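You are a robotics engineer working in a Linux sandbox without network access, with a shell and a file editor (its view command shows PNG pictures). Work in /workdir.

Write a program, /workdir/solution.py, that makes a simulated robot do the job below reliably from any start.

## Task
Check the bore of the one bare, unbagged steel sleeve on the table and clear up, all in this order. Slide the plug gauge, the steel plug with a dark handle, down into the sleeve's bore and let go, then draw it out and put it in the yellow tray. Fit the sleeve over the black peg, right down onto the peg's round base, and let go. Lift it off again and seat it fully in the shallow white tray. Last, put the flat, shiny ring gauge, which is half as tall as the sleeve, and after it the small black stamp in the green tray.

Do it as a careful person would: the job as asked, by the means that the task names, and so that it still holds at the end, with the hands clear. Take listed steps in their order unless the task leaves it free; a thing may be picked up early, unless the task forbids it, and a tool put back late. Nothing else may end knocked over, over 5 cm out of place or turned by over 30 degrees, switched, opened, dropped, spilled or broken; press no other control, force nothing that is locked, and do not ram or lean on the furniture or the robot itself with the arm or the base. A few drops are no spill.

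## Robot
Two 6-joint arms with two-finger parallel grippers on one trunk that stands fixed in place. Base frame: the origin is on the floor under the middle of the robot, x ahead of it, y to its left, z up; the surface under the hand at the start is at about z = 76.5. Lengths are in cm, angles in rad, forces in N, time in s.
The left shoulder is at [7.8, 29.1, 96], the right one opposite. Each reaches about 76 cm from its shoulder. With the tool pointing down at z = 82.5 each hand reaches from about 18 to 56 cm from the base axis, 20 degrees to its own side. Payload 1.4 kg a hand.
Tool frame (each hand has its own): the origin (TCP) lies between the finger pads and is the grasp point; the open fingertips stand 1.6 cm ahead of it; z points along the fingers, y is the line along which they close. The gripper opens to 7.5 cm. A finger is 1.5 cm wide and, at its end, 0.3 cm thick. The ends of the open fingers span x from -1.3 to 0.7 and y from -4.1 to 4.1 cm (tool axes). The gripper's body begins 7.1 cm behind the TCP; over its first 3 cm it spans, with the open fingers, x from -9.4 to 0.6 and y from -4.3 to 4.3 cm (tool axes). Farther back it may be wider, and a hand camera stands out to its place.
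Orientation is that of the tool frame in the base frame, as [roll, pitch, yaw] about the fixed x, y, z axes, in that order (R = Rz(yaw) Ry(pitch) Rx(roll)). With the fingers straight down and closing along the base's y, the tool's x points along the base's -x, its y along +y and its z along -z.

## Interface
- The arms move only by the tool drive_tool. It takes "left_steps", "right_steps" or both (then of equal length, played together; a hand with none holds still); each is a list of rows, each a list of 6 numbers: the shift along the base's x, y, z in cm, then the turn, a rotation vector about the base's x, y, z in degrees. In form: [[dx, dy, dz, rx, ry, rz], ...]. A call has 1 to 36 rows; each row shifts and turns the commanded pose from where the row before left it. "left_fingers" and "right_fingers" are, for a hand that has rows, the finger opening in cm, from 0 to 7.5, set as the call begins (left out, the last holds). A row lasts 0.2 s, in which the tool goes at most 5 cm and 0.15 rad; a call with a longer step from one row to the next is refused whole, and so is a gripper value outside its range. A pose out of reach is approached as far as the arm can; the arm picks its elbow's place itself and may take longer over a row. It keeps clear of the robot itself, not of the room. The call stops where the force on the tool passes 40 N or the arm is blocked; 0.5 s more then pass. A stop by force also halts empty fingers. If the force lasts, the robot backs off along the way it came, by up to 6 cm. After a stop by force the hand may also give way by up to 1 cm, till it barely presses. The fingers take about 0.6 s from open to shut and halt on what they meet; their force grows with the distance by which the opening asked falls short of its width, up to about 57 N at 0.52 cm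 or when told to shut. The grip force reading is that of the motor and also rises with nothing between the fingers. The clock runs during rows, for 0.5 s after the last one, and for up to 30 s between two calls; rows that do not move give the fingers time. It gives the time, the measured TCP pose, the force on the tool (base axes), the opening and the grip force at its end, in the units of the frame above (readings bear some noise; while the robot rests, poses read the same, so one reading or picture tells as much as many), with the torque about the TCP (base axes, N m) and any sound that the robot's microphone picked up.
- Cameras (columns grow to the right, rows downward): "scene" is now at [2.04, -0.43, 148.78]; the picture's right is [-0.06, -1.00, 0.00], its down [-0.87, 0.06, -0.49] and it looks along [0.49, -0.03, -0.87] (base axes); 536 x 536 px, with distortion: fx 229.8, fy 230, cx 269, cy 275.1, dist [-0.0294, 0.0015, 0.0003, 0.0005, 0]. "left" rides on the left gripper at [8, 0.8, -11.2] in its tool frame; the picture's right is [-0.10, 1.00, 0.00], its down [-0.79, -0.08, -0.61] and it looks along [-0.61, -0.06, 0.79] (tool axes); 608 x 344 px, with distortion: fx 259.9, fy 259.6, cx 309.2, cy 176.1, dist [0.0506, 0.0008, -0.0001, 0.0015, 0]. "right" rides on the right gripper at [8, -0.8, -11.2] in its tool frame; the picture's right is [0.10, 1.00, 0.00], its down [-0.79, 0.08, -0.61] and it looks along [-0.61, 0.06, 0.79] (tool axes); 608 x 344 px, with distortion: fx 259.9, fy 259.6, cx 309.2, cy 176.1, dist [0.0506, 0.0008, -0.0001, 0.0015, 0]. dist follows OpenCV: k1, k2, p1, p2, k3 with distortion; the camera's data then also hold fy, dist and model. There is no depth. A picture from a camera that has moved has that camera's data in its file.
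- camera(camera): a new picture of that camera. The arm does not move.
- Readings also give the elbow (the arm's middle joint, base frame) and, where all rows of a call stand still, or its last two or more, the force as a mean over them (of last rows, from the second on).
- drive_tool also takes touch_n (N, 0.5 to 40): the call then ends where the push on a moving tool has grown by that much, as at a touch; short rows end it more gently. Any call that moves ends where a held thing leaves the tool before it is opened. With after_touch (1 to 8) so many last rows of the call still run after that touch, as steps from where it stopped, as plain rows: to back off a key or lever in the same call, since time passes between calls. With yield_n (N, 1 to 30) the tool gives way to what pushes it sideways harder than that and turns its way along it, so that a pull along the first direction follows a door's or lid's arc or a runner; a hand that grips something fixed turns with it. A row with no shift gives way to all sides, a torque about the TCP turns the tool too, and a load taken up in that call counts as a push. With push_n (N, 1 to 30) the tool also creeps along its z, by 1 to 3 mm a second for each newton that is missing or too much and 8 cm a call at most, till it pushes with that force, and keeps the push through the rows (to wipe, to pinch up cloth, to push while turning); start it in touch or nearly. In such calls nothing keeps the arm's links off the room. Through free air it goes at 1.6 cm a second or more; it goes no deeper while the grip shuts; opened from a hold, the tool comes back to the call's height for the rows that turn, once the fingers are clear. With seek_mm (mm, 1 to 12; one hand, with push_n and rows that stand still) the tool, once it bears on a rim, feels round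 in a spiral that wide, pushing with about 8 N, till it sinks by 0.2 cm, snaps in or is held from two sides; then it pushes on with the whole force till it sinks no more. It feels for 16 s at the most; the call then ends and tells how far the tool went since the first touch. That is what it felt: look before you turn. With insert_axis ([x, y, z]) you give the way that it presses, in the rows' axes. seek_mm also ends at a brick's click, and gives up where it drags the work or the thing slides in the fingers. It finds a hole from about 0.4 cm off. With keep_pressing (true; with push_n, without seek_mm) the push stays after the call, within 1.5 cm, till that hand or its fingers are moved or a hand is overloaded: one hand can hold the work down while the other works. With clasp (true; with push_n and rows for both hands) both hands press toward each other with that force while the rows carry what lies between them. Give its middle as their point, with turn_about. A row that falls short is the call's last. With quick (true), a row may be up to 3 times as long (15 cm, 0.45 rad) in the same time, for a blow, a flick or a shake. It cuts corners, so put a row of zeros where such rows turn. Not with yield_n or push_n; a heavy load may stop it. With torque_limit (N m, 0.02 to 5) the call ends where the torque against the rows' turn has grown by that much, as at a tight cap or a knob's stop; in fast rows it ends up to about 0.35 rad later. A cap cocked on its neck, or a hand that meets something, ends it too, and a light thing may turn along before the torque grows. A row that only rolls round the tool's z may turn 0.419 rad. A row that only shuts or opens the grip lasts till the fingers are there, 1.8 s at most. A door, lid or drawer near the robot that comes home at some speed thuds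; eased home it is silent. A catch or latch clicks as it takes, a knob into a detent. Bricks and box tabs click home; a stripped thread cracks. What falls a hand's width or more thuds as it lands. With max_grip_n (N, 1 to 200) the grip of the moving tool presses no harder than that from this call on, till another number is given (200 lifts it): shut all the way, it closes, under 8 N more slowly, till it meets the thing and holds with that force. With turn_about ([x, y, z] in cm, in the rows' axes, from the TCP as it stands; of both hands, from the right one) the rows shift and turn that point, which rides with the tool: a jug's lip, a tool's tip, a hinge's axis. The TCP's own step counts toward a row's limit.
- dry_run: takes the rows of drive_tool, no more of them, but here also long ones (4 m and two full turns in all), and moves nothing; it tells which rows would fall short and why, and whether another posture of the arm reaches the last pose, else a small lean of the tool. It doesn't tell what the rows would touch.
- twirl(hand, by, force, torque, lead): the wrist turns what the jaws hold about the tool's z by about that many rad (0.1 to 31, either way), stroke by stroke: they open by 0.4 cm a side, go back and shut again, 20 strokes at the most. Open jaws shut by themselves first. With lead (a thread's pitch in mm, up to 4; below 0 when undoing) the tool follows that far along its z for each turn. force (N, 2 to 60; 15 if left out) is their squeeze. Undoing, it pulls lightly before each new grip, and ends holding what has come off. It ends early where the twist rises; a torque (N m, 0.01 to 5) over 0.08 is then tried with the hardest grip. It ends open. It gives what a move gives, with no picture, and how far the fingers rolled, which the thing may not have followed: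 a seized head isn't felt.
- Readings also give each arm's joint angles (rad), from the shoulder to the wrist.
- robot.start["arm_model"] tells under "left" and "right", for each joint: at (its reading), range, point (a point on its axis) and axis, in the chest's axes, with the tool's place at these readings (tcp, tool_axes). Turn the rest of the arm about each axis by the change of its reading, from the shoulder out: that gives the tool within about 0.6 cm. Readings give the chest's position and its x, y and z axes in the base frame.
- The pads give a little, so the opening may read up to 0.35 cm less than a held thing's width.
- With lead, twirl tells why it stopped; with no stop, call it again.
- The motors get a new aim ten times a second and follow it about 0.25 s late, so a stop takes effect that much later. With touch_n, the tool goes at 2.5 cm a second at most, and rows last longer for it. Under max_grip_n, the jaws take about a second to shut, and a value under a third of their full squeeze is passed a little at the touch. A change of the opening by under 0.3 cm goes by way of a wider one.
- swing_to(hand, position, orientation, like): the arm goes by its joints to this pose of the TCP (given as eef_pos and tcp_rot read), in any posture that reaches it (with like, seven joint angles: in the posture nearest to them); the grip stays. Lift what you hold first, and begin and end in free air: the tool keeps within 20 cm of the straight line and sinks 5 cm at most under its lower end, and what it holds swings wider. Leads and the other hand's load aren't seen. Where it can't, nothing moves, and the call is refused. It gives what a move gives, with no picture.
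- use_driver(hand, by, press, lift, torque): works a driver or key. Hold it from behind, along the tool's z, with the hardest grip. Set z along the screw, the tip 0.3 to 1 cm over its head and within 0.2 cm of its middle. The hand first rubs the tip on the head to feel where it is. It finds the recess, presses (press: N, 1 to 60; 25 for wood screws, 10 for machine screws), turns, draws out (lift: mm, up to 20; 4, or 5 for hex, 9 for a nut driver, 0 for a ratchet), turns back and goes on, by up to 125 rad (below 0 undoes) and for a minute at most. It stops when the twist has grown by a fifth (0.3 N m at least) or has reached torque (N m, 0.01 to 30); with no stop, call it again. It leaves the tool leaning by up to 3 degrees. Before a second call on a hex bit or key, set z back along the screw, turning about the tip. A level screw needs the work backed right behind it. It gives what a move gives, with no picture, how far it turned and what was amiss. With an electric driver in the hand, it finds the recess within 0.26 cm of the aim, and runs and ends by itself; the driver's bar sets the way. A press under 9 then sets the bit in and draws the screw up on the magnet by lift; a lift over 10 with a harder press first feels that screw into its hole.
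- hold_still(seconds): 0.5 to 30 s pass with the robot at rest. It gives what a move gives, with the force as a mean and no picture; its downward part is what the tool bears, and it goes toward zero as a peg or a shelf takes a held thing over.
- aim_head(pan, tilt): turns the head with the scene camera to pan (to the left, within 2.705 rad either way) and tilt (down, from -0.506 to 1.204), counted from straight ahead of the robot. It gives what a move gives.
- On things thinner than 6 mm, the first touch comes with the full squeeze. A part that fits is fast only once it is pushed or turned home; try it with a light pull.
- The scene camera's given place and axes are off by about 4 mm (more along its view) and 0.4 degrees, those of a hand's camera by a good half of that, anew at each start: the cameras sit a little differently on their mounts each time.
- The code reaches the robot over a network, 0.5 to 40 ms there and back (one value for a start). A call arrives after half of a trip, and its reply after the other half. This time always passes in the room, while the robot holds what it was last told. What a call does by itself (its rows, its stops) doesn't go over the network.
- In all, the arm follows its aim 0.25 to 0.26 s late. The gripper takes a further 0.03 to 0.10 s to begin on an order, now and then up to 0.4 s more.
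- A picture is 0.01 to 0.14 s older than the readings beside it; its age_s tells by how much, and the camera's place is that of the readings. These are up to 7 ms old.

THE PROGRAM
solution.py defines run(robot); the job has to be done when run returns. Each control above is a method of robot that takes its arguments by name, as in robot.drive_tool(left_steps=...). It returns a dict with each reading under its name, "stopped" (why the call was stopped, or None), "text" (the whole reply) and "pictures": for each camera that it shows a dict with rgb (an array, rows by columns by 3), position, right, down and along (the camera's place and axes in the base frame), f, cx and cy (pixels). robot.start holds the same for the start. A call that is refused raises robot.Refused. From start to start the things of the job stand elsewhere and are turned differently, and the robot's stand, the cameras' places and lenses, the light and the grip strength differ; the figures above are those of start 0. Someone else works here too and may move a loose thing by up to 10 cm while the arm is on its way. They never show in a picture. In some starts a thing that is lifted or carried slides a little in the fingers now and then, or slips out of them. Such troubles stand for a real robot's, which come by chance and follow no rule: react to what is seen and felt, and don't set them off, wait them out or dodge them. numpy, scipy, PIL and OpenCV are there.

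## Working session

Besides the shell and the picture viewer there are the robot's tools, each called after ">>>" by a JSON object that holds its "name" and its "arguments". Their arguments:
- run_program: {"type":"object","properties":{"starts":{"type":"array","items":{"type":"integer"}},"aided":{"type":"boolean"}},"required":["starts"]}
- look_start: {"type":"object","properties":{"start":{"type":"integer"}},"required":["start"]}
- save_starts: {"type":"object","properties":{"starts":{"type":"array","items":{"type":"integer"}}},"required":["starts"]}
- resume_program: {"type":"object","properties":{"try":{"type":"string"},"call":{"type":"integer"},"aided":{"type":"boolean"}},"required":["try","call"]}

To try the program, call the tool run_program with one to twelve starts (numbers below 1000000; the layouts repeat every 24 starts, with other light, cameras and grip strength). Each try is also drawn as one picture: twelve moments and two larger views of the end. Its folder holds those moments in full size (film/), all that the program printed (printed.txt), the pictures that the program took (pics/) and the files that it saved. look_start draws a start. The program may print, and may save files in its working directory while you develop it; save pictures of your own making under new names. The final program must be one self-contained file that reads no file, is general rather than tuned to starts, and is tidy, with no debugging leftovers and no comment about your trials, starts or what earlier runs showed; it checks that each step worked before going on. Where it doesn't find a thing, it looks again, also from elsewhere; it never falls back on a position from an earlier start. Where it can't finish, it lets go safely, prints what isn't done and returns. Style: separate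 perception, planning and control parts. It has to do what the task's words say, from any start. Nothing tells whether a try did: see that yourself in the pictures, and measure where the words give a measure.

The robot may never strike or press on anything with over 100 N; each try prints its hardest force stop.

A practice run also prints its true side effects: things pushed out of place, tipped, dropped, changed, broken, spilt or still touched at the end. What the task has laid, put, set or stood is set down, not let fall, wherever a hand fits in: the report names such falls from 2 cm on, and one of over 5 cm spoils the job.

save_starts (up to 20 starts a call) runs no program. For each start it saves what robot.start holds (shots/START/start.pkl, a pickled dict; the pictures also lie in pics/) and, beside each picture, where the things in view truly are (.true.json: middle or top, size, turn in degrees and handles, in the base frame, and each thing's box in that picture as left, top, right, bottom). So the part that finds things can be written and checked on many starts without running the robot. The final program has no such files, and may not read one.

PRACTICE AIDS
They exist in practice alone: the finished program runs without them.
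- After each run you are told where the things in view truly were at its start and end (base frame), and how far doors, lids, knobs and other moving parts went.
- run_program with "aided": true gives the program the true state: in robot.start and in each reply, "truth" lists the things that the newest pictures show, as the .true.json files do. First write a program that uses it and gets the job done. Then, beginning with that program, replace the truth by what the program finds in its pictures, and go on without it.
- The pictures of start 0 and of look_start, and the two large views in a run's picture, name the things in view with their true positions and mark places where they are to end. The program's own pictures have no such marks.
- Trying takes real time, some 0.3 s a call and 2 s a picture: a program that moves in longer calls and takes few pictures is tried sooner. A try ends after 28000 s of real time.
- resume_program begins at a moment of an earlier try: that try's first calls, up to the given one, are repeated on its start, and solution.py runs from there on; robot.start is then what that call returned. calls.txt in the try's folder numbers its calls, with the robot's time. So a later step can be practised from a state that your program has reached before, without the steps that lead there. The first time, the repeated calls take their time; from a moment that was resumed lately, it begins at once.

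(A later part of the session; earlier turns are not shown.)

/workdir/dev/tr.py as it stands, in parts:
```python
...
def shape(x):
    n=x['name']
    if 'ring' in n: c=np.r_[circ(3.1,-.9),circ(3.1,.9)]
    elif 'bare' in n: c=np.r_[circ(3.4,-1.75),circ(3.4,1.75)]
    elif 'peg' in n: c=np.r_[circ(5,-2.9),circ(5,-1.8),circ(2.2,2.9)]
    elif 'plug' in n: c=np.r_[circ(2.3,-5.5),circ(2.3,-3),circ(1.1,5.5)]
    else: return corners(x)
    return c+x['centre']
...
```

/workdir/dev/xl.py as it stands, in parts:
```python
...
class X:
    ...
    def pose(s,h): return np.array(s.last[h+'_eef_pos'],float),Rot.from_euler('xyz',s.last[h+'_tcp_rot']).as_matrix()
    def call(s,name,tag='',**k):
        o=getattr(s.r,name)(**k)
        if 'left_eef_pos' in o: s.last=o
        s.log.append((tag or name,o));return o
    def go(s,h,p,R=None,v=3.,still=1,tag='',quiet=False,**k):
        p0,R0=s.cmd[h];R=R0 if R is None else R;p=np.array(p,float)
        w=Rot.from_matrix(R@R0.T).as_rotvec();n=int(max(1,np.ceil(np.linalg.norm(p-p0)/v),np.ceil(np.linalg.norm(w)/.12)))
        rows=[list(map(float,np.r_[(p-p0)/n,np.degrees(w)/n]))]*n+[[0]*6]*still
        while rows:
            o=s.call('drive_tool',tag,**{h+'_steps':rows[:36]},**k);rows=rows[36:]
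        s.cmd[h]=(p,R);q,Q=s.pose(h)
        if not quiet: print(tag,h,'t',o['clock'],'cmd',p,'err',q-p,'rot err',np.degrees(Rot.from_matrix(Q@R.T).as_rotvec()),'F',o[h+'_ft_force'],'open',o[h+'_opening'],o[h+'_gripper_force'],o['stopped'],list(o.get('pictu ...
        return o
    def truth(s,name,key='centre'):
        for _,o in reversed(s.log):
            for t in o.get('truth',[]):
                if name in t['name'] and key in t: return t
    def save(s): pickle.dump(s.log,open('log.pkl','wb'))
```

View /workdir/view/a.png

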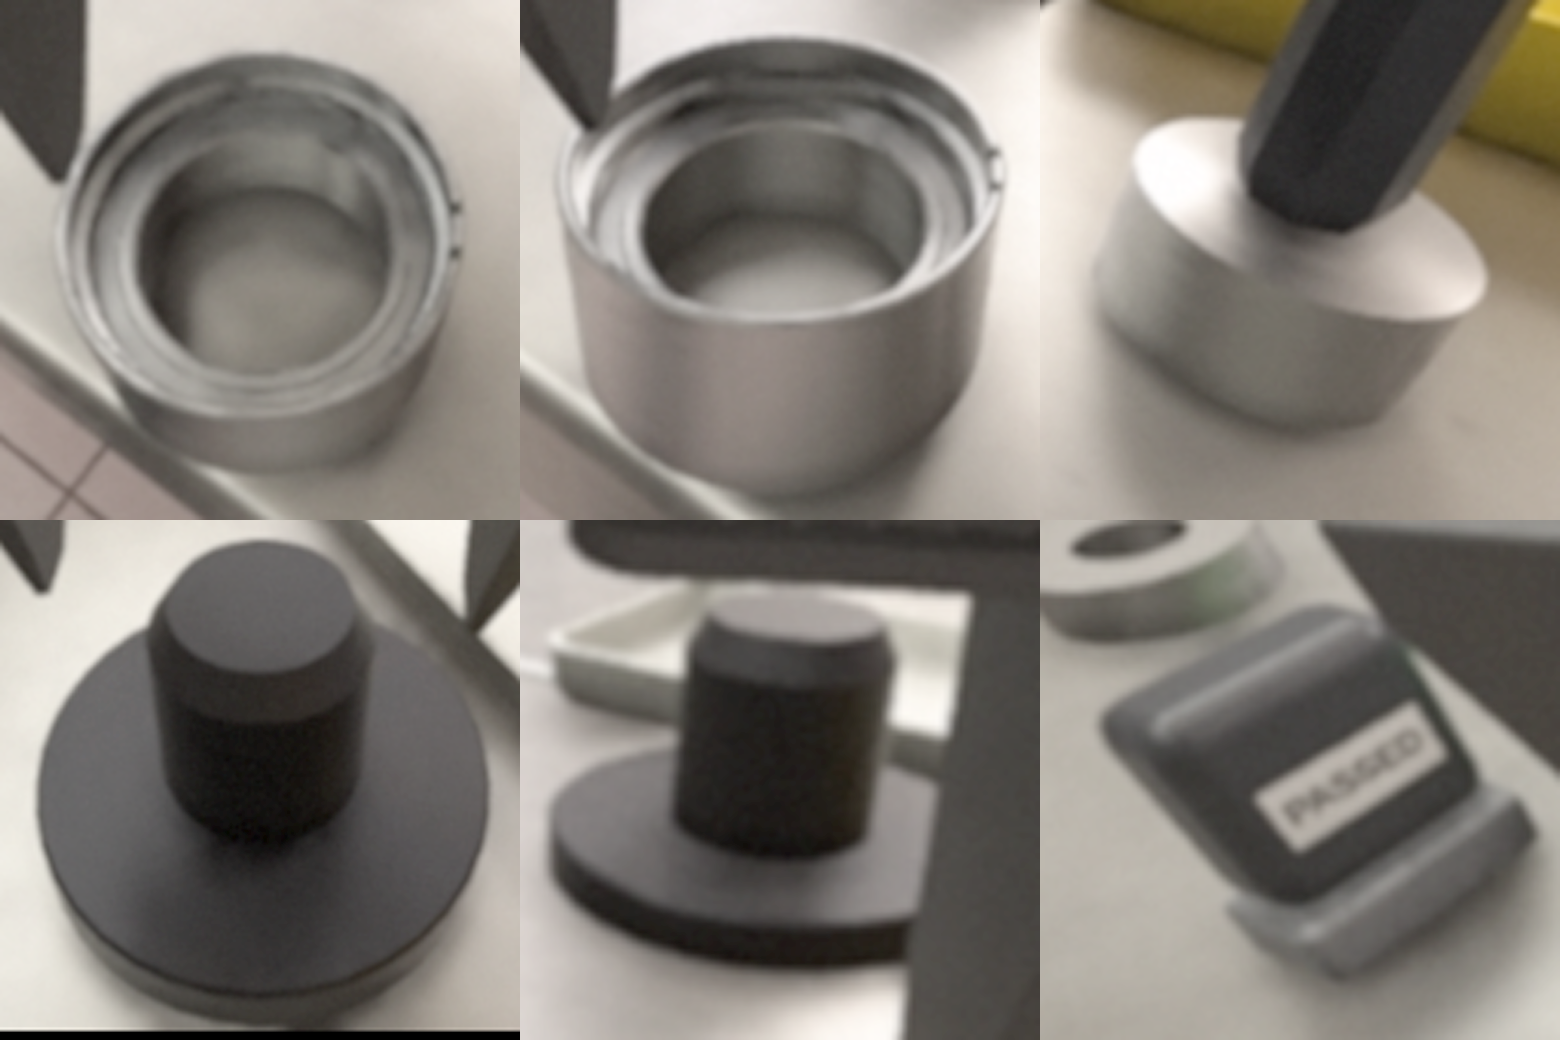

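```bash
cd /workdir; cat > dev/kin0.py <<'E'
import numpy as np,pickle
from scipy.spatial.transform import Rotation as Rot
def turn(axis,a): return Rot.from_rotvec(np.multiply.outer(a,axis)).as_matrix()
def ang(u,v,ax): return np.arctan2(np.cross(u,v)@ax,(u*v).sum(-1)-(u@ax)*(v@ax))
class Kin:
    def __init__(s,m,chest):
        k=[0,1,3,4,5,6]
        s.q0=np.array(m['at'])[k];s.lim=np.array(m['range'])[k];s.P=np.array(m['point'])[k]+chest
        s.A=np.array(m['axis'])[k];s.A/=np.linalg.norm(s.A,axis=1)[:,None]
        s.p0=np.array(m['tcp'])+chest;s.R0=Rot.from_matrix(np.array(m['tool_axes']).T).as_matrix()
        s.W=s.P[4]+s.A[4]*((s.P[5]-s.P[4])@s.A[4])
    def fk(s,q):
        R=np.eye(3);t=np.zeros(3)
        for P,A,d in zip(s.P,s.A,q-s.q0):
            Q=turn(A,d);t=t+R@(P-Q@P);R=R@Q
        return R@s.p0+t,R@s.R0
    def ik(s,p,R):
        P,A=s.P,s.A;D=R@s.R0.T;W=p+D@(s.W-s.p0)
        d1=ang(s.W-P[0],W-P[0],A[0]);B=turn(A[0],-d1);D=B@D;W=P[0]+np.einsum('nij,nj->ni',B,W-P[0])
        z=D@A[5];sg=np.sign(np.cross(A[4],A[5])@A[1]);d5=sg*(np.arcsin(np.clip(z@A[1],-1,1))-np.arcsin(A[5]@A[1]))
        Y=turn(A[4],d5);ph=ang(Y@A[5],z,A[1]);F=turn(A[1],ph)
        d6=Rot.from_matrix((F@Y).transpose(0,2,1)@D).as_rotvec()@A[5]
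        v=W+F@(P[3]-s.W)-P[1];a,b=P[2]-P[1],P[3]-P[2];la,lb=np.linalg.norm(a),np.linalg.norm(b)
        c=((v*v).sum(1)-la*la-lb*lb)/(2*la*lb);e0=ang(a,b,A[2]);d3=np.sign(e0)*np.arccos(np.clip(c,-1,1))-e0
        d2=ang(a+turn(A[2],d3)@b,v,A[1]);q=s.q0+np.c_[d1,d2,d3,ph-d2-d3,d5,d6]
        mid=s.lim.mean(1);q=(q-mid+np.pi)%(2*np.pi)-np.pi+mid
        return q,la+lb-np.linalg.norm(v,axis=1)
def tool_R(yaw,pitch): return Rot.from_euler('ZY',np.c_[yaw,-np.asarray(pitch)],degrees=True).as_matrix()@np.diag([-1.,1,-1])
if __name__=='__main__':
    np.set_printoptions(suppress=True,linewidth=220,precision=3)
    log=pickle.load(open('runs/003_start0/log.pkl','rb'));st=log[0][1]
    for h in('left','right'):
        K=Kin(st['arm_model'][h],np.array(st['chest position']))
        for t,o in log[::6]:
            if h+'_eef_pos' in o:
                q=np.array(o[h+'_joint angles'])[[0,1,3,4,5,6]];p=np.array(o[h+'_eef_pos']);R=Rot.from_euler('xyz',o[h+'_tcp_rot']).as_matrix()
                print(h,K.fk(q)[0]-p,K.ik(p[None],R[None])[0][0]-q,q)
    pit=np.arange(-40,61,5)
    for r,z in[(20,78),(30,79),(46,79),(46,86),(52,86),(57,86),(63.5,79),(65,79),(65,83),(30,100),(22,95)]:
        print('r',r,'z',z,'  pitch',' '.join('%4d'%v for v in pit))
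        for yaw in (0,20,40,60,80,100,120):
            q,sl=K.ik(np.tile([6+r,-30,z],(len(pit),1)),tool_R(np.full(len(pit),yaw),pit))
            m=np.minimum(q-K.lim[:,0],K.lim[:,1]-q);m[:,2]=9
            print('  yaw %4d       '%yaw,' '.join('%4.1f'%a if a>0 and b.min()>0.03 else ('  j%d'%b.argmin() if a>0 else '   .') for a,b in zip(sl,m)))
E
python3 dev/kin0.py
```

```text
left [-0.002  0.012  0.015] [-0.     0.     0.    -0.001 -0.001  0.   ] [0.482 0.182 1.426 1.529 1.578 0.48 ]
left [ 0.024 -0.011  0.028] [-0.    -0.001  0.002 -0.001  0.    -0.   ] [ 0.134 -0.051  1.653  1.525  1.58   0.265]
left [-0.001  0.001 -0.006] [-0.     0.009 -0.018  0.009 -0.001  0.001] [0.506 1.189 0.304 1.513 1.597 0.037]
right [-0.    -0.001  0.033] [ 0.    -0.001  0.002 -0.002  0.     0.001] [-0.545  0.08   1.539  1.517  1.581 -0.545]
right [-0.046 -0.016  0.006] [-0.    -0.001  0.001 -0.003 -0.001  0.   ] [0.222 0.307 1.548 1.285 1.574 0.218]
right [ 0.006 -0.017  0.016] [ 0.    -0.001  0.001 -0.001 -0.     0.001] [-0.37   0.028  1.548  1.527  1.538 -0.438]
r 20 z 78   pitch  -40  -35  -30  -25  -20  -15  -10   -5    0    5   10   15   20   25   30   35   40   45   50   55   60
  yaw    0        14.7 16.2 17.8 19.4 21.1 22.9 24.7 26.5 28.4 30.4 32.4 34.4 36.5 38.5 40.6 42.8 44.9 47.0 49.1   j3   j3
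  yaw   20        15.3 16.8 18.3 19.9 21.6 23.3 25.0 26.8 28.7 30.5 32.4 34.3 36.2 38.1 40.0 41.9 43.7 45.6 47.3 48.7   j3
  yaw   40        17.0 18.4 19.9 21.4 22.9 24.5 26.1 27.7 29.3 30.8 32.4 33.9 35.4 36.9 38.2 39.5 40.6 41.6 42.4 42.9 43.1
  yaw   60        19.8 21.1 22.5 23.8 25.2 26.5 27.8 29.0 30.2 31.4 32.5 33.4 34.3 35.0 35.6 36.0 36.2 36.2 36.0 35.4 34.5
  yaw   80        23.6 24.8 26.0 27.1 28.1 29.1 30.0 30.8 31.5 32.1 32.5 32.8 32.9 32.9 32.7 32.3 31.8 31.0   j5   j5   j5
  yaw  100        28.5 29.5 30.4 31.2 31.8 32.3 32.7 32.9 32.9 32.8 32.5 32.1 31.6 30.8 30.0   j5   j5   j5   j5   j5   j5
  yaw  120        34.4 35.1 35.6 35.9 35.9 35.8 35.5 35.0 34.3 33.5   j5   j5   j5   j5   j5   j5   j5   j5   j5   j5   j5
r 30 z 79   pitch  -40  -35  -30  -25  -20  -15  -10   -5    0    5   10   15   20   25   30   35   40   45   50   55   60
  yaw    0          j3  6.2  7.8  9.4 11.1 12.8 14.7 16.5 18.5 20.5 22.5 24.6 26.7 28.8 30.9 33.1 35.2 37.2 39.1 40.8 42.2
  yaw   20          j3  6.9  8.4 10.0 11.6 13.3 15.1 16.9 18.7 20.6 22.5 24.5 26.4 28.4 30.4 32.3 34.2 36.1 37.8 39.4 40.7
  yaw   40         7.4  8.8 10.2 11.6 13.1 14.7 16.2 17.8 19.4 21.0 22.6 24.1 25.7 27.2 28.7 30.2 31.6 32.9 34.1 35.3 36.3
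  yaw   60        10.7 11.9 13.2 14.4 15.6 16.9 18.1 19.3 20.4 21.5 22.6 23.6 24.6 25.4 26.2 26.9 27.5 28.0 28.4 28.6 28.7
  yaw   80        15.3 16.3 17.2 18.1 19.0 19.8 20.5 21.1 21.7 22.2 22.6 23.0 23.2 23.3 23.3 23.2 22.9 22.6 22.0 21.3 20.5
  yaw  100        21.0 21.7 22.2 22.6 23.0 23.2 23.3 23.3 23.2 23.0 22.7 22.3 21.8 21.1 20.4 19.6   j5   j5   j5   j5   j5
  yaw  120        27.8 27.9 27.8 27.6 27.2 26.8 26.2 25.4 24.6 23.7   j5   j5   j5   j5   j5   j5   j5   j5   j5   j5   j5
r 46 z 79   pitch  -40  -35  -30  -25  -20  -15  -10   -5    0    5   10   15   20   25   30   35   40   45   50   55   60
  yaw    0           .    .    .    .    .    .    .  0.7  2.7  4.8  6.9  9.0 11.1 13.2 15.3 17.4 19.4 21.3 23.1 24.8 26.2
  yaw   20           .    .    .    .    .    .    .  1.1  3.0  4.9  6.9  8.8 10.8 12.8 14.8 16.8 18.6 20.4 22.1 23.7 25.0
  yaw   40           .    .    .    .    .    .  0.5  2.1  3.7  5.3  6.9  8.5 10.1 11.7 13.3 14.8 16.3 17.7 19.1 20.4 21.5
  yaw   60           .    .    .    .   j3  1.3  2.5  3.6  4.7  5.9  6.9  8.0  9.0 10.0 10.9 11.8 12.6 13.3 14.1 14.7 15.4
  yaw   80          j3  1.5  2.3  3.1  3.8  4.4  5.0  5.6  6.1  6.6  7.0  7.3  7.6  7.8  8.0  8.0  8.0  7.9  7.7  7.4  6.9
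  yaw  100         7.1  7.4  7.7  7.8  7.9  8.0  7.9  7.8  7.6  7.4  7.0  6.6  6.2  5.6  5.0  4.3  3.5   j5   j5   j3    .
  yaw  120        14.1 13.8 13.4 12.8 12.2 11.6 10.8 10.0  9.1   j5   j5   j5   j5   j5   j5   j5    .    .    .    .    .
r 46 z 86   pitch  -40  -35  -30  -25  -20  -15  -10   -5    0    5   10   15   20   25   30   35   40   45   50   55   60
  yaw    0           .    .    .    .    .    .    .    .  1.2  3.2  5.2  7.2  9.3 11.4 13.6 15.7 17.8 19.9 21.9 23.8 25.6
  yaw   20           .    .    .    .    .    .    .    .  1.5  3.3  5.2  7.1  9.1 11.0 13.0 15.0 17.0 18.9 20.8 22.7 24.4
  yaw   40           .    .    .    .    .    .    .   j3  2.2  3.7  5.2  6.8  8.3  9.9 11.5 13.1 14.7 16.2 17.8 19.2 20.7
  yaw   60           .    .    .    .    .   j3  1.2  2.2  3.2  4.2  5.2  6.2  7.2  8.2  9.2 10.1 11.0 11.8 12.7 13.5 14.3
  yaw   80          j3   j3  1.5  2.1  2.6  3.1  3.6  4.1  4.5  4.9  5.3  5.6  5.9  6.1  6.3  6.4  6.5  6.5  6.4  6.3  6.0
  yaw  100         6.5  6.6  6.7  6.7  6.7  6.6  6.4  6.2  6.0  5.7  5.3  4.9  4.5  4.0  3.5  2.9   j3   j3   j3    .    .
  yaw  120        13.4 12.9 12.3 11.6 10.9 10.1  9.2  8.3  7.4   j5   j5   j5   j5   j5   j5    .    .    .    .    .    .
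r 52 z 86   pitch  -40  -35  -30  -25  -20  -15  -10   -5    0    5   10   15   20   25   30   35   40   45   50   55   60
  yaw    0           .    .    .    .    .    .    .    .    .    .    .  1.5  3.6  5.7  7.9 10.0 12.1 14.1 16.1 18.0 19.7
  yaw   20           .    .    .    .    .    .    .    .    .    .    .  1.4  3.4  5.4  7.3  9.3 11.3 13.2 15.1 16.9 18.5
  yaw   40           .    .    .    .    .    .    .    .    .    .    .  1.1  2.6  4.2  5.8  7.4  9.0 10.6 12.1 13.6 15.0
  yaw   60           .    .    .    .    .    .    .    .    .    .    .  0.5  1.5  2.5  3.5  4.5  5.4  6.3  7.2  8.1  9.0
  yaw   80           .    .    .    .    .    .    .    .    .    .    .    .  0.2  0.4  0.6  0.8  0.9  1.0  0.9  0.8  0.6
  yaw  100         1.0  1.1  1.1  1.1  1.0  0.9  0.7  0.5  0.3    .    .    .    .    .    .    .    .    .    .    .    .
  yaw  120         8.0  7.4  6.7  6.0  5.2  4.4  3.5  2.6  1.7   j5    .    .    .    .    .    .    .    .    .    .    .
r 57 z 86   pitch  -40  -35  -30  -25  -20  -15  -10   -5    0    5   10   15   20   25   30   35   40   45   50   55   60
  yaw    0           .    .    .    .    .    .    .    .    .    .    .    .    .  0.9  3.1  5.2  7.3  9.3 11.2 13.1 14.8
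  yaw   20           .    .    .    .    .    .    .    .    .    .    .    .    .  0.6  2.6  4.5  6.5  8.4 10.3 12.0 13.6
  yaw   40           .    .    .    .    .    .    .    .    .    .    .    .    .    .  1.1  2.7  4.3  5.8  7.4  8.8 10.3
  yaw   60           .    .    .    .    .    .    .    .    .    .    .    .    .    .    .    .  0.7  1.6  2.5  3.4  4.4
  yaw   80           .    .    .    .    .    .    .    .    .    .    .    .    .    .    .    .    .    .    .    .    .
  yaw  100           .    .    .    .    .    .    .    .    .    .    .    .    .    .    .    .    .    .    .    .    .
  yaw  120         3.4  2.7  2.0  1.3  0.5    .    .    .    .    .    .    .    .    .    .    .    .    .    .    .    .
r 63.5 z 79   pitch  -40  -35  -30  -25  -20  -15  -10   -5    0    5   10   15   20   25   30   35   40   45   50   55   60
  yaw    0           .    .    .    .    .    .    .    .    .    .    .    .    .    .    .  0.0  2.0  3.9  5.7  7.3  8.7
  yaw   20           .    .    .    .    .    .    .    .    .    .    .    .    .    .    .    .  1.3  3.1  4.7  6.3  7.7
  yaw   40           .    .    .    .    .    .    .    .    .    .    .    .    .    .    .    .    .  0.6  2.0  3.3  4.5
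  yaw   60           .    .    .    .    .    .    .    .    .    .    .    .    .    .    .    .    .    .    .    .    .
  yaw   80           .    .    .    .    .    .    .    .    .    .    .    .    .    .    .    .    .    .    .    .    .
  yaw  100           .    .    .    .    .    .    .    .    .    .    .    .    .    .    .    .    .    .    .    .    .
  yaw  120           .    .    .    .    .    .    .    .    .    .    .    .    .    .    .    .    .    .    .    .    .
r 65 z 79   pitch  -40  -35  -30  -25  -20  -15  -10   -5    0    5   10   15   20   25   30   35   40   45   50   55   60
  yaw    0           .    .    .    .    .    .    .    .    .    .    .    .    .    .    .    .  0.5  2.4  4.2  5.8  7.2
  yaw   20           .    .    .    .    .    .    .    .    .    .    .    .    .    .    .    .    .  1.6  3.3  4.8  6.2
  yaw   40           .    .    .    .    .    .    .    .    .    .    .    .    .    .    .    .    .    .  0.5  1.8  3.0
  yaw   60           .    .    .    .    .    .    .    .    .    .    .    .    .    .    .    .    .    .    .    .    .
  yaw   80           .    .    .    .    .    .    .    .    .    .    .    .    .    .    .    .    .    .    .    .    .
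  yaw  100           .    .    .    .    .    .    .    .    .    .    .    .    .    .    .    .    .    .    .    .    .
  yaw  120           .    .    .    .    .    .    .    .    .    .    .    .    .    .    .    .    .    .    .    .    .
r 65 z 83   pitch  -40  -35  -30  -25  -20  -15  -10   -5    0    5   10   15   20   25   30   35   40   45   50   55   60
  yaw    0           .    .    .    .    .    .    .    .    .    .    .    .    .    .    .    .  0.0  2.0  3.9  5.6  7.1
  yaw   20           .    .    .    .    .    .    .    .    .    .    .    .    .    .    .    .    .  1.2  2.9  4.6  6.1
  yaw   40           .    .    .    .    .    .    .    .    .    .    .    .    .    .    .    .    .    .  0.1  1.5  2.9
  yaw   60           .    .    .    .    .    .    .    .    .    .    .    .    .    .    .    .    .    .    .    .    .
  yaw   80           .    .    .    .    .    .    .    .    .    .    .    .    .    .    .    .    .    .    .    .    .
  yaw  100           .    .    .    .    .    .    .    .    .    .    .    .    .    .    .    .    .    .    .    .    .
  yaw  120           .    .    .    .    .    .    .    .    .    .    .    .    .    .    .    .    .    .    .    .    .
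r 30 z 100   pitch  -40  -35  -30  -25  -20  -15  -10   -5    0    5   10   15   20   25   30   35   40   45   50   55   60
  yaw    0          j3   j3   j3   j3   j3   j3   j3   j3  8.8 10.2 11.6 13.2 14.8 16.4 18.2 20.0 21.8 23.7 25.7 27.7 29.7
  yaw   20          j3   j3   j3   j3   j3   j3   j3   j3  9.0 10.3 11.6 13.1 14.6 16.1 17.7 19.4 21.1 22.9 24.8 26.6 28.6
  yaw   40          j3   j3   j3   j3   j3   j3   j3  8.5  9.5 10.5 11.6 12.8 14.0 15.2 16.5 17.8 19.1 20.5 22.0 23.5 25.0
  yaw   60          j3   j3   j3   j3   j3   j3   j3  9.6 10.3 11.0 11.6 12.4 13.1 13.8 14.6 15.4 16.1 16.9 17.6 18.3 19.0
  yaw   80          j3   j3   j3   j3 10.5 10.7 10.9 11.1 11.3 11.5 11.7 11.9 12.1 12.3 12.4 12.6 12.7 12.8 12.9   j3   j3
  yaw  100        14.5 14.3 14.0 13.8 13.5 13.2 12.9 12.6 12.3 12.0 11.7 11.4 11.0   j3   j3   j3   j3   j3   j3   j3   j3
  yaw  120        19.7 19.0 18.2 17.4 16.6 15.8 15.0 14.2 13.4 12.6   j5   j5   j5   j5   j5   j3   j3   j3   j3   j3   j3
r 22 z 95   pitch  -40  -35  -30  -25  -20  -15  -10   -5    0    5   10   15   20   25   30   35   40   45   50   55   60
  yaw    0          j3   j3   j3   j3 13.6 14.6 15.7 16.9 18.1 19.4 20.7 22.2 23.6 25.1 26.7 28.3 29.9 31.6 33.3 35.0 36.8
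  yaw   20          j3   j3   j3   j3 14.0 14.9 16.0 17.1 18.3 19.5 20.7 22.1 23.4 24.8 26.3 27.7 29.2 30.8 32.4 34.0 35.6
  yaw   40          j3   j3   j3 14.3 15.1 16.0 16.8 17.8 18.7 19.7 20.7 21.8 22.9 24.0 25.1 26.2 27.3 28.4 29.5 30.6 31.7
  yaw   60          j3 15.3 15.8 16.4 17.0 17.6 18.2 18.8 19.5 20.1 20.8 21.4 22.0 22.7 23.3 23.9 24.4 24.9 25.3 25.7 25.9
  yaw   80        18.3 18.6 18.8 19.1 19.4 19.6 19.9 20.1 20.4 20.6 20.8 20.9 21.1 21.2 21.3 21.3 21.4 21.3 21.3   j5   j5
  yaw  100        22.5 22.5 22.4 22.3 22.2 22.0 21.8 21.6 21.4 21.1 20.8 20.5 20.1 19.8 19.4   j5   j5   j5   j5   j5   j5
  yaw  120        27.2 26.7 26.2 25.7 25.0 24.4 23.7 23.0 22.3 21.6   j5   j5   j5   j5   j5   j5   j5   j5   j5   j5   j5
```

```bash
cd /workdir; cat > solution.py <<'E'
import sys;sys.path.insert(0,'/workdir/dev')
from xl import *
import kin0
def run(robot):
    x=X(robot);rng=np.random.default_rng(1)
    K={h:kin0.Kin(robot.start['arm_model'][h],np.array(robot.start['chest position'])) for h in('left','right')}
    def ok(h,p,R,m=0.1):
        q,sl=K[h].ik(np.array([p],float),np.array([R]));L=K[h].lim
        return sl[0]>1.5 and np.minimum(q-L[:,0],L[:,1]-q).min()>m
    def go(h,p,R,**k):
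        x.go(h,p,R,quiet=True,**k);x.log[-1][1]['cmd']=(h,)+x.cmd[h]
        if 'reach' in x.last['text']: print(x.last['text'].split('\n')[1]);x.cmd[h]=x.pose(h)
    def park(h):
        s=1 if h=='left' else -1
        p,R=x.cmd[h];go(h,[p[0],p[1],100],tool_R(np.degrees(np.arctan2(p[1]-30*s,p[0]-6)),15));go(h,[28,30*s,102],tool_R(0,15));go(h,[16,52*s,103],tool_R(65*s,15))
    park('left');park('right')
    x.call('camera',camera='scene')
    for h,s,names in(('right',-1,['bare','plug','peg','white','yellow']),('left',1,['ring','stamp','green bore','bare'])):
        go(h,[28,30*s,102],tool_R(0,15))
        for op in (7.5,5.5,3.5,1.5,0,7.5):
            go(h,*x.cmd[h],still=4,**{h+'_fingers':op});x.call('camera','fing',camera=h)
        for n in names:
            c=np.array(x.truth(n)['centre']);az=np.degrees(np.arctan2(c[1]-30*s,c[0]-6))
            for i in range(4):
                for _ in range(500):
                    p=c+np.r_[rng.uniform(-2,6),rng.uniform(-4,4),0];p[2]=rng.uniform(91,98);R=tool_R(az+rng.uniform(-40,40),rng.uniform(0,25))
                    if ok(h,p,R):break
                    c[0]-=.03
                go(h,p,R,still=2);x.call('camera',n,camera=h)
        p,R=np.array([36,14*s,95.]),tool_R(-28*s,15);go(h,p,R)
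        for d in np.eye(3):
            for st in [.2]*5+[-.2]*8+[.2]*3:
                p=p+d*st;go(h,p,R,tag='fr',still=0)
        park(h)
    x.save()
E
```

```text
(no output)
```

>>> {"name": "run_program", "arguments": {"starts": [0,4,13], "aided": true}}

```text
start 0: the program ran to its end; ended at 199 s after 209 calls; force stops 0; side effects: none; picture: runs/004_start0/film.png
truly, at the start (base frame, cm): plug gauge middle [36.2, -22.4, 82.0], turned 127.0 degrees; sleeve's bore top [28.7, -12.0, 76.5], turned 18.0 degrees; yellow sample tray top [50.2, -27.7, 76.7], turned 79.0 degrees; bare steel sleeve middle [28.7, -12.0, 78.2], turned 18.0 degrees; base of the gauge peg top [46.0, -8.0, 77.6], turned 90.0 degrees; white to-measure tray top [57.0, -6.5, 76.8], turned 90.0 degrees; 30 mm ring gauge middle [35.5, 33.3, 77.4], turned 36.0 degrees; green bore-ok tray top [49.0, 22.0, 76.7], turned 90.0 degrees; pre-inked inspection stamp middle [37.9, 13.8, 79.9], turned 27.0 degrees; green bore-ok tray middle [49.0, 22.0, 78.2], turned 90.0 degrees; lid middle [45.0, -72.0, 101.3], turned 90.0 degrees; green water bottle middle [45.0, -72.0, 89.1], turned 90.0 degrees; black bore gauge peg middle [46.0, -8.0, 79.4], turned 90.0 degrees; yellow sample tray middle [50.2, -27.7, 78.2], turned 79.0 degrees; white to-measure tray middle [57.0, -6.5, 77.5], turned 90.0 degrees; bagged steel sleeve middle [64.0, -42.5, 78.3], turned 53.0 degrees
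truly, at the end (base frame, cm): plug gauge middle [36.2, -22.4, 82.0], turned 127.0 degrees; sleeve's bore top [28.7, -12.0, 76.5], turned 18.0 degrees; yellow sample tray top [50.2, -27.7, 76.7], turned 79.0 degrees; bare steel sleeve middle [28.7, -12.0, 78.2], turned 18.0 degrees; base of the gauge peg top [46.0, -8.0, 77.6], turned 90.0 degrees; white to-measure tray top [57.0, -6.5, 76.8], turned 90.0 degrees; 30 mm ring gauge middle [35.5, 33.3, 77.4], turned 36.0 degrees; green bore-ok tray top [49.0, 22.0, 76.7], turned 90.0 degrees; pre-inked inspection stamp middle [37.9, 13.8, 79.9], turned 27.0 degrees; lid middle [45.0, -72.0, 101.3], turned 90.0 degrees; green water bottle middle [45.0, -72.0, 89.1], turned 90.0 degrees

start 4: the program ran to its end; ended at 196 s after 209 calls; force stops 0; side effects: none; picture: runs/004_start4/film.png
truly, at the start (base frame, cm): plug gauge middle [40.0, -6.2, 82.0], turned 43.0 degrees; sleeve's bore top [36.0, 3.1, 76.5], turned 40.0 degrees; yellow sample tray top [49.5, -30.6, 76.7], turned 135.0 degrees; bare steel sleeve middle [36.0, 3.1, 78.2], turned 40.0 degrees; base of the gauge peg top [51.0, -3.0, 77.6], turned 90.0 degrees; white to-measure tray top [62.0, -1.5, 76.8], turned 90.0 degrees; 30 mm ring gauge middle [38.4, 29.3, 77.4], turned -91.0 degrees; green bore-ok tray top [54.0, 27.0, 76.7], turned 90.0 degrees; pre-inked inspection stamp middle [43.3, 16.9, 79.9], turned -143.0 degrees; yellow sample tray middle [49.5, -30.6, 78.2], turned 135.0 degrees; black bore gauge peg middle [51.0, -3.0, 79.4], turned 90.0 degrees; bagged steel sleeve middle [69.0, -37.5, 78.3], turned 53.0 degrees; bagged steel sleeve middle [70.3, -29.5, 78.3], turned 34.0 degrees; bagged steel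 sleeve middle [71.3, -21.5, 78.3], turned 112.0 degrees; bagged steel sleeve middle [71.3, -13.9, 78.3], turned -172.0 degrees; green bore-ok tray middle [54.0, 27.0, 78.2], turned 90.0 degrees
truly, at the end (base frame, cm): plug gauge middle [40.0, -6.2, 82.0], turned 43.0 degrees; sleeve's bore top [36.0, 3.1, 76.5], turned 40.0 degrees; yellow sample tray top [49.5, -30.6, 76.7], turned 135.0 degrees; bare steel sleeve middle [36.0, 3.1, 78.2], turned 40.0 degrees; base of the gauge peg top [51.0, -3.0, 77.6], turned 90.0 degrees; white to-measure tray top [62.0, -1.5, 76.8], turned 90.0 degrees; 30 mm ring gauge middle [38.4, 29.3, 77.4], turned -91.0 degrees; green bore-ok tray top [54.0, 27.0, 76.7], turned 90.0 degrees; pre-inked inspection stamp middle [43.3, 16.9, 79.9], turned -143.0 degrees; lid middle [50.0, -67.0, 101.3], turned 90.0 degrees; green water bottle middle [50.0, -67.0, 89.1], turned 90.0 degrees

start 13: the program ran to its end; ended at 204 s after 209 calls; force stops 0; side effects: none; picture: runs/004_start13/film.png
truly, at the start (base frame, cm): plug gauge middle [39.9, -17.3, 82.0], turned 176.0 degrees; sleeve's bore top [30.4, -12.0, 76.5], turned -29.0 degrees; yellow sample tray top [40.8, -32.2, 76.7], turned -174.0 degrees; bare steel sleeve middle [30.4, -12.0, 78.2], turned -29.0 degrees; base of the gauge peg top [46.0, -8.0, 77.6], turned 90.0 degrees; white to-measure tray top [57.0, -6.5, 76.8], turned 90.0 degrees; 30 mm ring gauge middle [30.2, 29.4, 77.4], turned -12.0 degrees; green bore-ok tray top [48.8, 17.9, 76.7], turned -80.0 degrees; pre-inked inspection stamp middle [27.0, 16.2, 79.9], turned 71.0 degrees; lid middle [45.0, -72.0, 101.3], turned 90.0 degrees; yellow sample tray middle [40.8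, -32.2, 78.2], turned -174.0 degrees; green water bottle middle [45.0, -72.0, 89.1], turned 90.0 degrees; green bore-ok tray middle [48.8, 17.9, 78.2], turned -80.0 degrees; black bore gauge peg middle [46.0, -8.0, 79.4], turned 90.0 degrees
truly, at the end (base frame, cm): plug gauge middle [39.9, -17.3, 82.0], turned 176.0 degrees; sleeve's bore top [30.4, -12.0, 76.5], turned -29.0 degrees; yellow sample tray top [40.8, -32.2, 76.7], turned -174.0 degrees; bare steel sleeve middle [30.4, -12.0, 78.2], turned -29.0 degrees; base of the gauge peg top [46.0, -8.0, 77.6], turned 90.0 degrees; white to-measure tray top [57.0, -6.5, 76.8], turned 90.0 degrees; 30 mm ring gauge middle [30.2, 29.4, 77.4], turned -12.0 degrees; green bore-ok tray top [48.8, 17.9, 76.7], turned -80.0 degrees; pre-inked inspection stamp middle [27.0, 16.2, 79.9], turned 71.0 degrees; lid middle [45.0, -72.0, 101.3], turned 90.0 degrees; green water bottle middle [45.0, -72.0, 89.1], turned 90.0 degrees; yellow sample tray middle [40.8, -32.2, 78.2], turned -174.0 degrees
```

```bash
cd /workdir; cat runs/004_start0/printed.txt | head; cat > dev/fr.py <<'E'
import sys;sys.path.insert(0,'dev')
import kin0,pickle,numpy as np
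from scipy.spatial.transform import Rotation as Rot
np.set_printoptions(suppress=True,linewidth=220,precision=1)
for run in ['004_start0','004_start4','004_start13']:
  log=pickle.load(open(f'runs/{run}/log.pkl','rb'));st=log[0][1]
  K={h:kin0.Kin(st['arm_model'][h],np.array(st['chest position'])) for h in('left','right')}
  prev={};D={'left':[],'right':[]};n=0
  for t,o in log:
    if 'cmd' in o:
        h,p,R=o['cmd'];qc=K[h].ik(p[None],R[None])[0][0];q=np.array(o[h+'_joint angles'])[[0,1,3,4,5,6]]
        if h in prev:
            if t=='fr' and h=='right' and run=='004_start0' and n<34: n+=1;print('dqc',(qc-prev[h][0])*1e3,'dq',(q-prev[h][1])*1e3,'err',(q-qc)*1e3,'mm',(np.array(o[h+'_eef_pos'])-p)*10)
            D[h].append(np.r_[q-prev[h][1],q-qc]*1e3)
        prev[h]=qc,q
  for h in D:
    d=np.array(D[h])
    for j in range(6):
        a=d[d[:,j]>20,6+j];b=d[d[:,j]<-20,6+j];print(run,h,j,'up %.1f %.1f  down %.1f %.1f'%(a.mean(),a.std(),b.mean(),b.std()))
E
python3 dev/fr.py
```

```text
dqc [-2.8  6.7 -8.   1.3 -0.7 -2.7] dq [ 0.  2.  0. -1.  0.  0.] err [ -5.2  -2.9  14.8  -4.7 -10.4  -1.7] mm [-2.1 -1.5 -3.2]
dqc [-2.7  6.7 -8.1  1.4 -0.7 -2.6] dq [-2.  0.  0.  0.  0. -2.] err [-4.5 -9.6 22.9 -6.1 -9.6 -1. ] mm [-3.9 -2.  -2.9]
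dqc [-2.7  6.7 -8.1  1.4 -0.7 -2.6] dq [-2.  0. -5.  0.  0. -2.] err [ -3.8 -16.3  26.   -7.6  -8.9  -0.4] mm [-4.3 -1.9 -1.6]
dqc [-2.7  6.7 -8.2  1.5 -0.7 -2.6] dq [ -3.   7. -11.  -2.  -1.  -3.] err [ -4.1 -16.   23.2 -11.   -9.3  -0.8] mm [-3.2 -1.8 -1.1]
dqc [-2.6  6.7 -8.3  1.5 -0.7 -2.6] dq [ -2.   9. -10.   3.   0.  -2.] err [ -3.4 -13.8  21.5  -9.6  -8.6  -0.3] mm [-2.9 -1.2 -1.4]
dqc [ 2.6 -6.7  8.3 -1.5  0.7  2.6] dq [2. 0. 0. 0. 0. 0.] err [-4.1 -7.  13.2 -8.  -9.3 -2.8] mm [-1.  -1.1 -1.2]
dqc [ 2.7 -6.7  8.2 -1.5  0.7  2.6] dq [0. 0. 0. 0. 1. 2.] err [-6.8 -0.3  5.  -6.6 -8.9 -3.4] mm [ 0.5 -0.8 -1. ]
dqc [ 2.7 -6.7  8.1 -1.4  0.7  2.6] dq [1. 0. 7. 0. 0. 0.] err [-8.5  6.4  3.9 -5.1 -9.6 -6. ] mm [ 0.7 -1.  -2.8]
dqc [ 2.7 -6.7  8.1 -1.4  0.7  2.6] dq [ 2. -7. 12.  0.  0.  0.] err [ -9.2   6.1   7.8  -3.7 -10.4  -8.7] mm [-0.3 -2.4 -3.9]
dqc [ 2.8 -6.7  8.  -1.3  0.7  2.7] dq [ 2. -7.  7.  0.  0.  1.] err [-10.    5.8   6.8  -2.4 -11.1 -10.3] mm [-0.1 -2.5 -3.3]
dqc [ 2.8 -6.7  8.  -1.3  0.7  2.7] dq [ 0. -6.  4.  0.  0.  4.] err [-12.7   6.4   2.8  -1.1 -11.8  -9. ] mm [ 0.8 -2.6 -3.1]
dqc [ 2.8 -6.6  7.9 -1.2  0.7  2.7] dq [ 3. -6. 12. -5.  0.  2.] err [-12.6   7.1   6.9  -4.9 -12.5  -9.7] mm [ 0.3 -2.7 -4.1]
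dqc [ 2.8 -6.6  7.8 -1.2  0.7  2.7] dq [ 2. -6.  5.  0.  0.  1.] err [-13.4   7.7   4.1  -3.7 -13.3 -11.5] mm [ 0.5 -2.8 -4.2]
dqc [-2.8  6.6 -7.8  1.2 -0.7 -2.7] dq [0. 0. 0. 0. 0. 0.] err [-10.6   1.1  11.9  -4.9 -12.5  -8.7] mm [-1.4 -2.9 -4.4]
dqc [-2.8  6.6 -7.9  1.2 -0.7 -2.7] dq [-2.  0.  2.  0.  0. -1.] err [ -9.7  -5.6  21.8  -6.1 -11.8  -7. ] mm [-2.8 -3.5 -4.4]
dqc [-2.8  6.7 -8.   1.3 -0.7 -2.7] dq [-1.  2. -5.  0.  0.  0.] err [ -8.  -10.2  24.8  -7.4 -11.1  -4.3] mm [-3.8 -3.  -3.2]
dqc [ 5.2  3.6 -4.3  0.7  1.3  5. ] dq [ 3.  0. -6.  0.  0.  1.] err [-10.1 -13.8  23.1  -8.1 -12.4  -8.3] mm [-3.1 -3.8 -2.1]
dqc [ 5.2  3.6 -4.3  0.7  1.3  5. ] dq [ 4.  2. -1.  0.  0.  4.] err [-11.3 -15.4  26.4  -8.8 -13.7  -9.3] mm [-2.9 -4.2 -2. ]
dqc [ 5.1  3.7 -4.4  0.8  1.3  5. ] dq [ 7.  5. -7.  0.  2.  5.] err [ -9.4 -14.1  23.8  -9.6 -13.1  -9.3] mm [-2.4 -3.2 -1.7]
dqc [ 5.1  3.7 -4.5  0.8  1.3  4.9] dq [ 3.  2. -6.  0.  2.  3.] err [-11.5 -15.8  22.3 -10.4 -12.4 -11.2] mm [-2.2 -3.3 -1.1]
dqc [ 5.1  3.7 -4.5  0.8  1.3  4.9] dq [ 7.  3. -5.  0.  2.  7.] err [ -9.6 -16.5  21.8 -11.2 -11.7  -9.1] mm [-2. -3. -1.]
dqc [-5.1 -3.7  4.5 -0.8 -1.3 -4.9] dq [-2.  0.  0.  0.  0. -1.] err [ -6.5 -12.8  17.3 -10.4 -10.4  -5.2] mm [-1.8 -1.5 -0.9]
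dqc [-5.1 -3.7  4.5 -0.8 -1.3 -4.9] dq [-3.  0.  0.  0.  0.  0.] err [-4.4 -9.1 12.8 -9.6 -9.1 -0.3] mm [-1.1 -0.4 -0.6]
dqc [-5.1 -3.7  4.4 -0.8 -1.3 -5. ] dq [-2.  0.  0.  0.  0. -6.] err [-1.3 -5.4  8.4 -8.8 -7.7 -1.3] mm [-0.8  0.7 -0.8]
dqc [-5.2 -3.6  4.3 -0.7 -1.3 -5. ] dq [-5.  0.  2.  0. -2. -5.] err [-1.1 -1.8  6.1 -8.1 -8.4 -1.3] mm [-0.1  0.8 -0.8]
dqc [-5.2 -3.6  4.3 -0.7 -1.3 -5. ] dq [-7.  0.  3.  0.  0. -3.] err [-3.   1.8  4.8 -7.4 -7.1  0.7] mm [-0.1  0.4 -2. ]
dqc [-5.2 -3.5  4.2 -0.7 -1.3 -5. ] dq [-4. -2.  4.  0.  0. -5.] err [-1.7  3.3  4.6 -6.7 -5.7  0.7] mm [ 0.   0.3 -2.5]
dqc [-5.2 -3.5  4.2 -0.7 -1.4 -5.1] dq [-7.  0.  2.  0.  0. -6.] err [-3.5  6.8  2.4 -6.  -4.4 -0.2] mm [ 0.7  0.3 -2.8]
dqc [-5.3 -3.5  4.1 -0.6 -1.4 -5.1] dq [-1. -1.  3.  0.  0. -1.] err [ 0.8  9.3  1.3 -5.4 -3.   3.9] mm [-0.2  0.8 -3.7]
dqc [ 5.3  3.5 -4.1  0.6  1.4  5.1] dq [ 0.  0.  0.  0.  0. -2.] err [-4.5  5.8  5.4 -6.  -4.4 -3.2] mm [-0.1 -1.2 -3.7]
dqc [ 5.2  3.5 -4.2  0.7  1.4  5.1] dq [3. 0. 0. 0. 0. 2.] err [-6.7  2.3  9.6 -6.7 -5.7 -6.3] mm [-0.3 -2.1 -3.8]
dqc [ 5.2  3.5 -4.2  0.7  1.3  5. ] dq [2. 1. 0. 0. 0. 1.] err [-10.   -0.2  13.8  -7.4  -7.1 -10.3] mm [-0.5 -3.6 -3.8]
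dqc [ 0.  -0.8 -7.1  7.8  0.   0. ] dq [0. 0. 0. 4. 0. 2.] err [-10.    0.5  20.8 -11.2  -7.1  -8.3] mm [-1.3 -3.6 -5.6]
dqc [ 0.  -0.7 -7.1  7.8  0.   0. ] dq [ 0.  0. -7.  7.  0.  0.] err [-10.    1.2  21.  -12.   -7.1  -8.3] mm [-1.2 -3.3 -5.8]
004_start0 left 0 up -2.1 2.7  down 0.2 3.8
004_start0 left 1 up -10.8 3.7  down 6.9 8.3
004_start0 left 2 up -3.0 8.4  down 9.8 3.7
004_start0 left 3 up -4.5 4.2  down 2.6 5.4
004_start0 left 4 up -3.4 2.7  down 6.9 2.4
004_start0 left 5 up -5.2 2.2  down 2.8 2.2
004_start0 right 0 up -5.3 3.7  down -0.0 3.8
004_start0 right 1 up -10.5 4.8  down 6.4 7.6
004_start0 right 2 up 5.9 7.5  down 17.3 8.1
004_start0 right 3 up -10.8 5.7  down -4.1 5.6
004_start0 right 4 up -8.7 2.9  down 5.7 2.0
004_start0 right 5 up -7.3 5.5  down 0.5 5.2
004_start4 left 0 up -3.2 1.7  down 0.5 4.4
004_start4 left 1 up -7.0 4.1  down 9.0 6.4
004_start4 left 2 up -4.6 6.1  down 8.4 8.7
004_start4 left 3 up -3.7 4.5  down 4.3 3.4
004_start4 left 4 up -5.3 1.8  down 7.0 2.7
004_start4 left 5 up -8.7 1.4  down 1.8 7.4
004_start4 right 0 up -4.3 3.7  down 2.1 1.7
004_start4 right 1 up -7.2 6.9  down 8.4 8.0
004_start4 right 2 up -0.7 7.8  down 2.3 8.8
004_start4 right 3 up -1.7 7.0  down 0.8 7.0
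004_start4 right 4 up -6.5 3.7  down 4.3 2.2
004_start4 right 5 up -8.8 4.2  down 1.6 4.4
004_start13 left 0 up -3.3 2.3  down 0.7 4.6
004_start13 left 1 up -14.2 7.4  down 2.7 4.9
004_start13 left 2 up 5.8 8.6  down 17.4 12.5
004_start13 left 3 up -6.2 7.9  down -1.7 8.8
004_start13 left 4 up -7.6 1.6  down 5.5 2.8
004_start13 left 5 up -6.1 2.7  down 2.3 8.3
004_start13 right 0 up -6.7 3.6  down -2.1 4.3
004_start13 right 1 up -11.9 6.6  down 5.5 7.6
004_start13 right 2 up 8.2 8.2  down 19.7 7.6
004_start13 right 3 up -9.3 6.3  down -7.0 5.9
004_start13 right 4 up -7.7 2.4  down 4.9 2.2
004_start13 right 5 up -7.3 3.4  down 4.5 3.1
```

```bash
cd /workdir; python3 - <<'E'
import pickle,cv2,numpy as np
log=pickle.load(open('runs/004_start4/log.pkl','rb'))
ims=[];last=None
for t,o in log:
    if 'right_opening' in o: last=o
    if t=='fing' and 'right' in o['pictures']:
        im=o['pictures']['right']['rgb'][:,:,::-1];im=(255*(im/255.)**.6).astype(np.uint8);im=cv2.resize(im[100:],None,fx=1.4,fy=1.4,interpolation=cv2.INTER_CUBIC)
        cv2.putText(im,str(last['right_opening']),(5,16),0,0.6,(0,0,255),2);ims.append(im)
sc=[]
for r in('004_start4','004_start0'):
    sc.append(cv2.resize([o for t,o in pickle.load(open(f'runs/{r}/log.pkl','rb')) if t=='camera'][0]['pictures']['scene']['rgb'][120:380,40:496,::-1],(ims[0].shape[1],485),interpolation=cv2.INTER_CUBIC))
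cv2.imwrite('view/a.png',np.vstack([np.hstack([ims[0],ims[2]]),np.hstack([ims[3],ims[4]]),np.hstack(sc)]))
E
```

```text
(no output)
```

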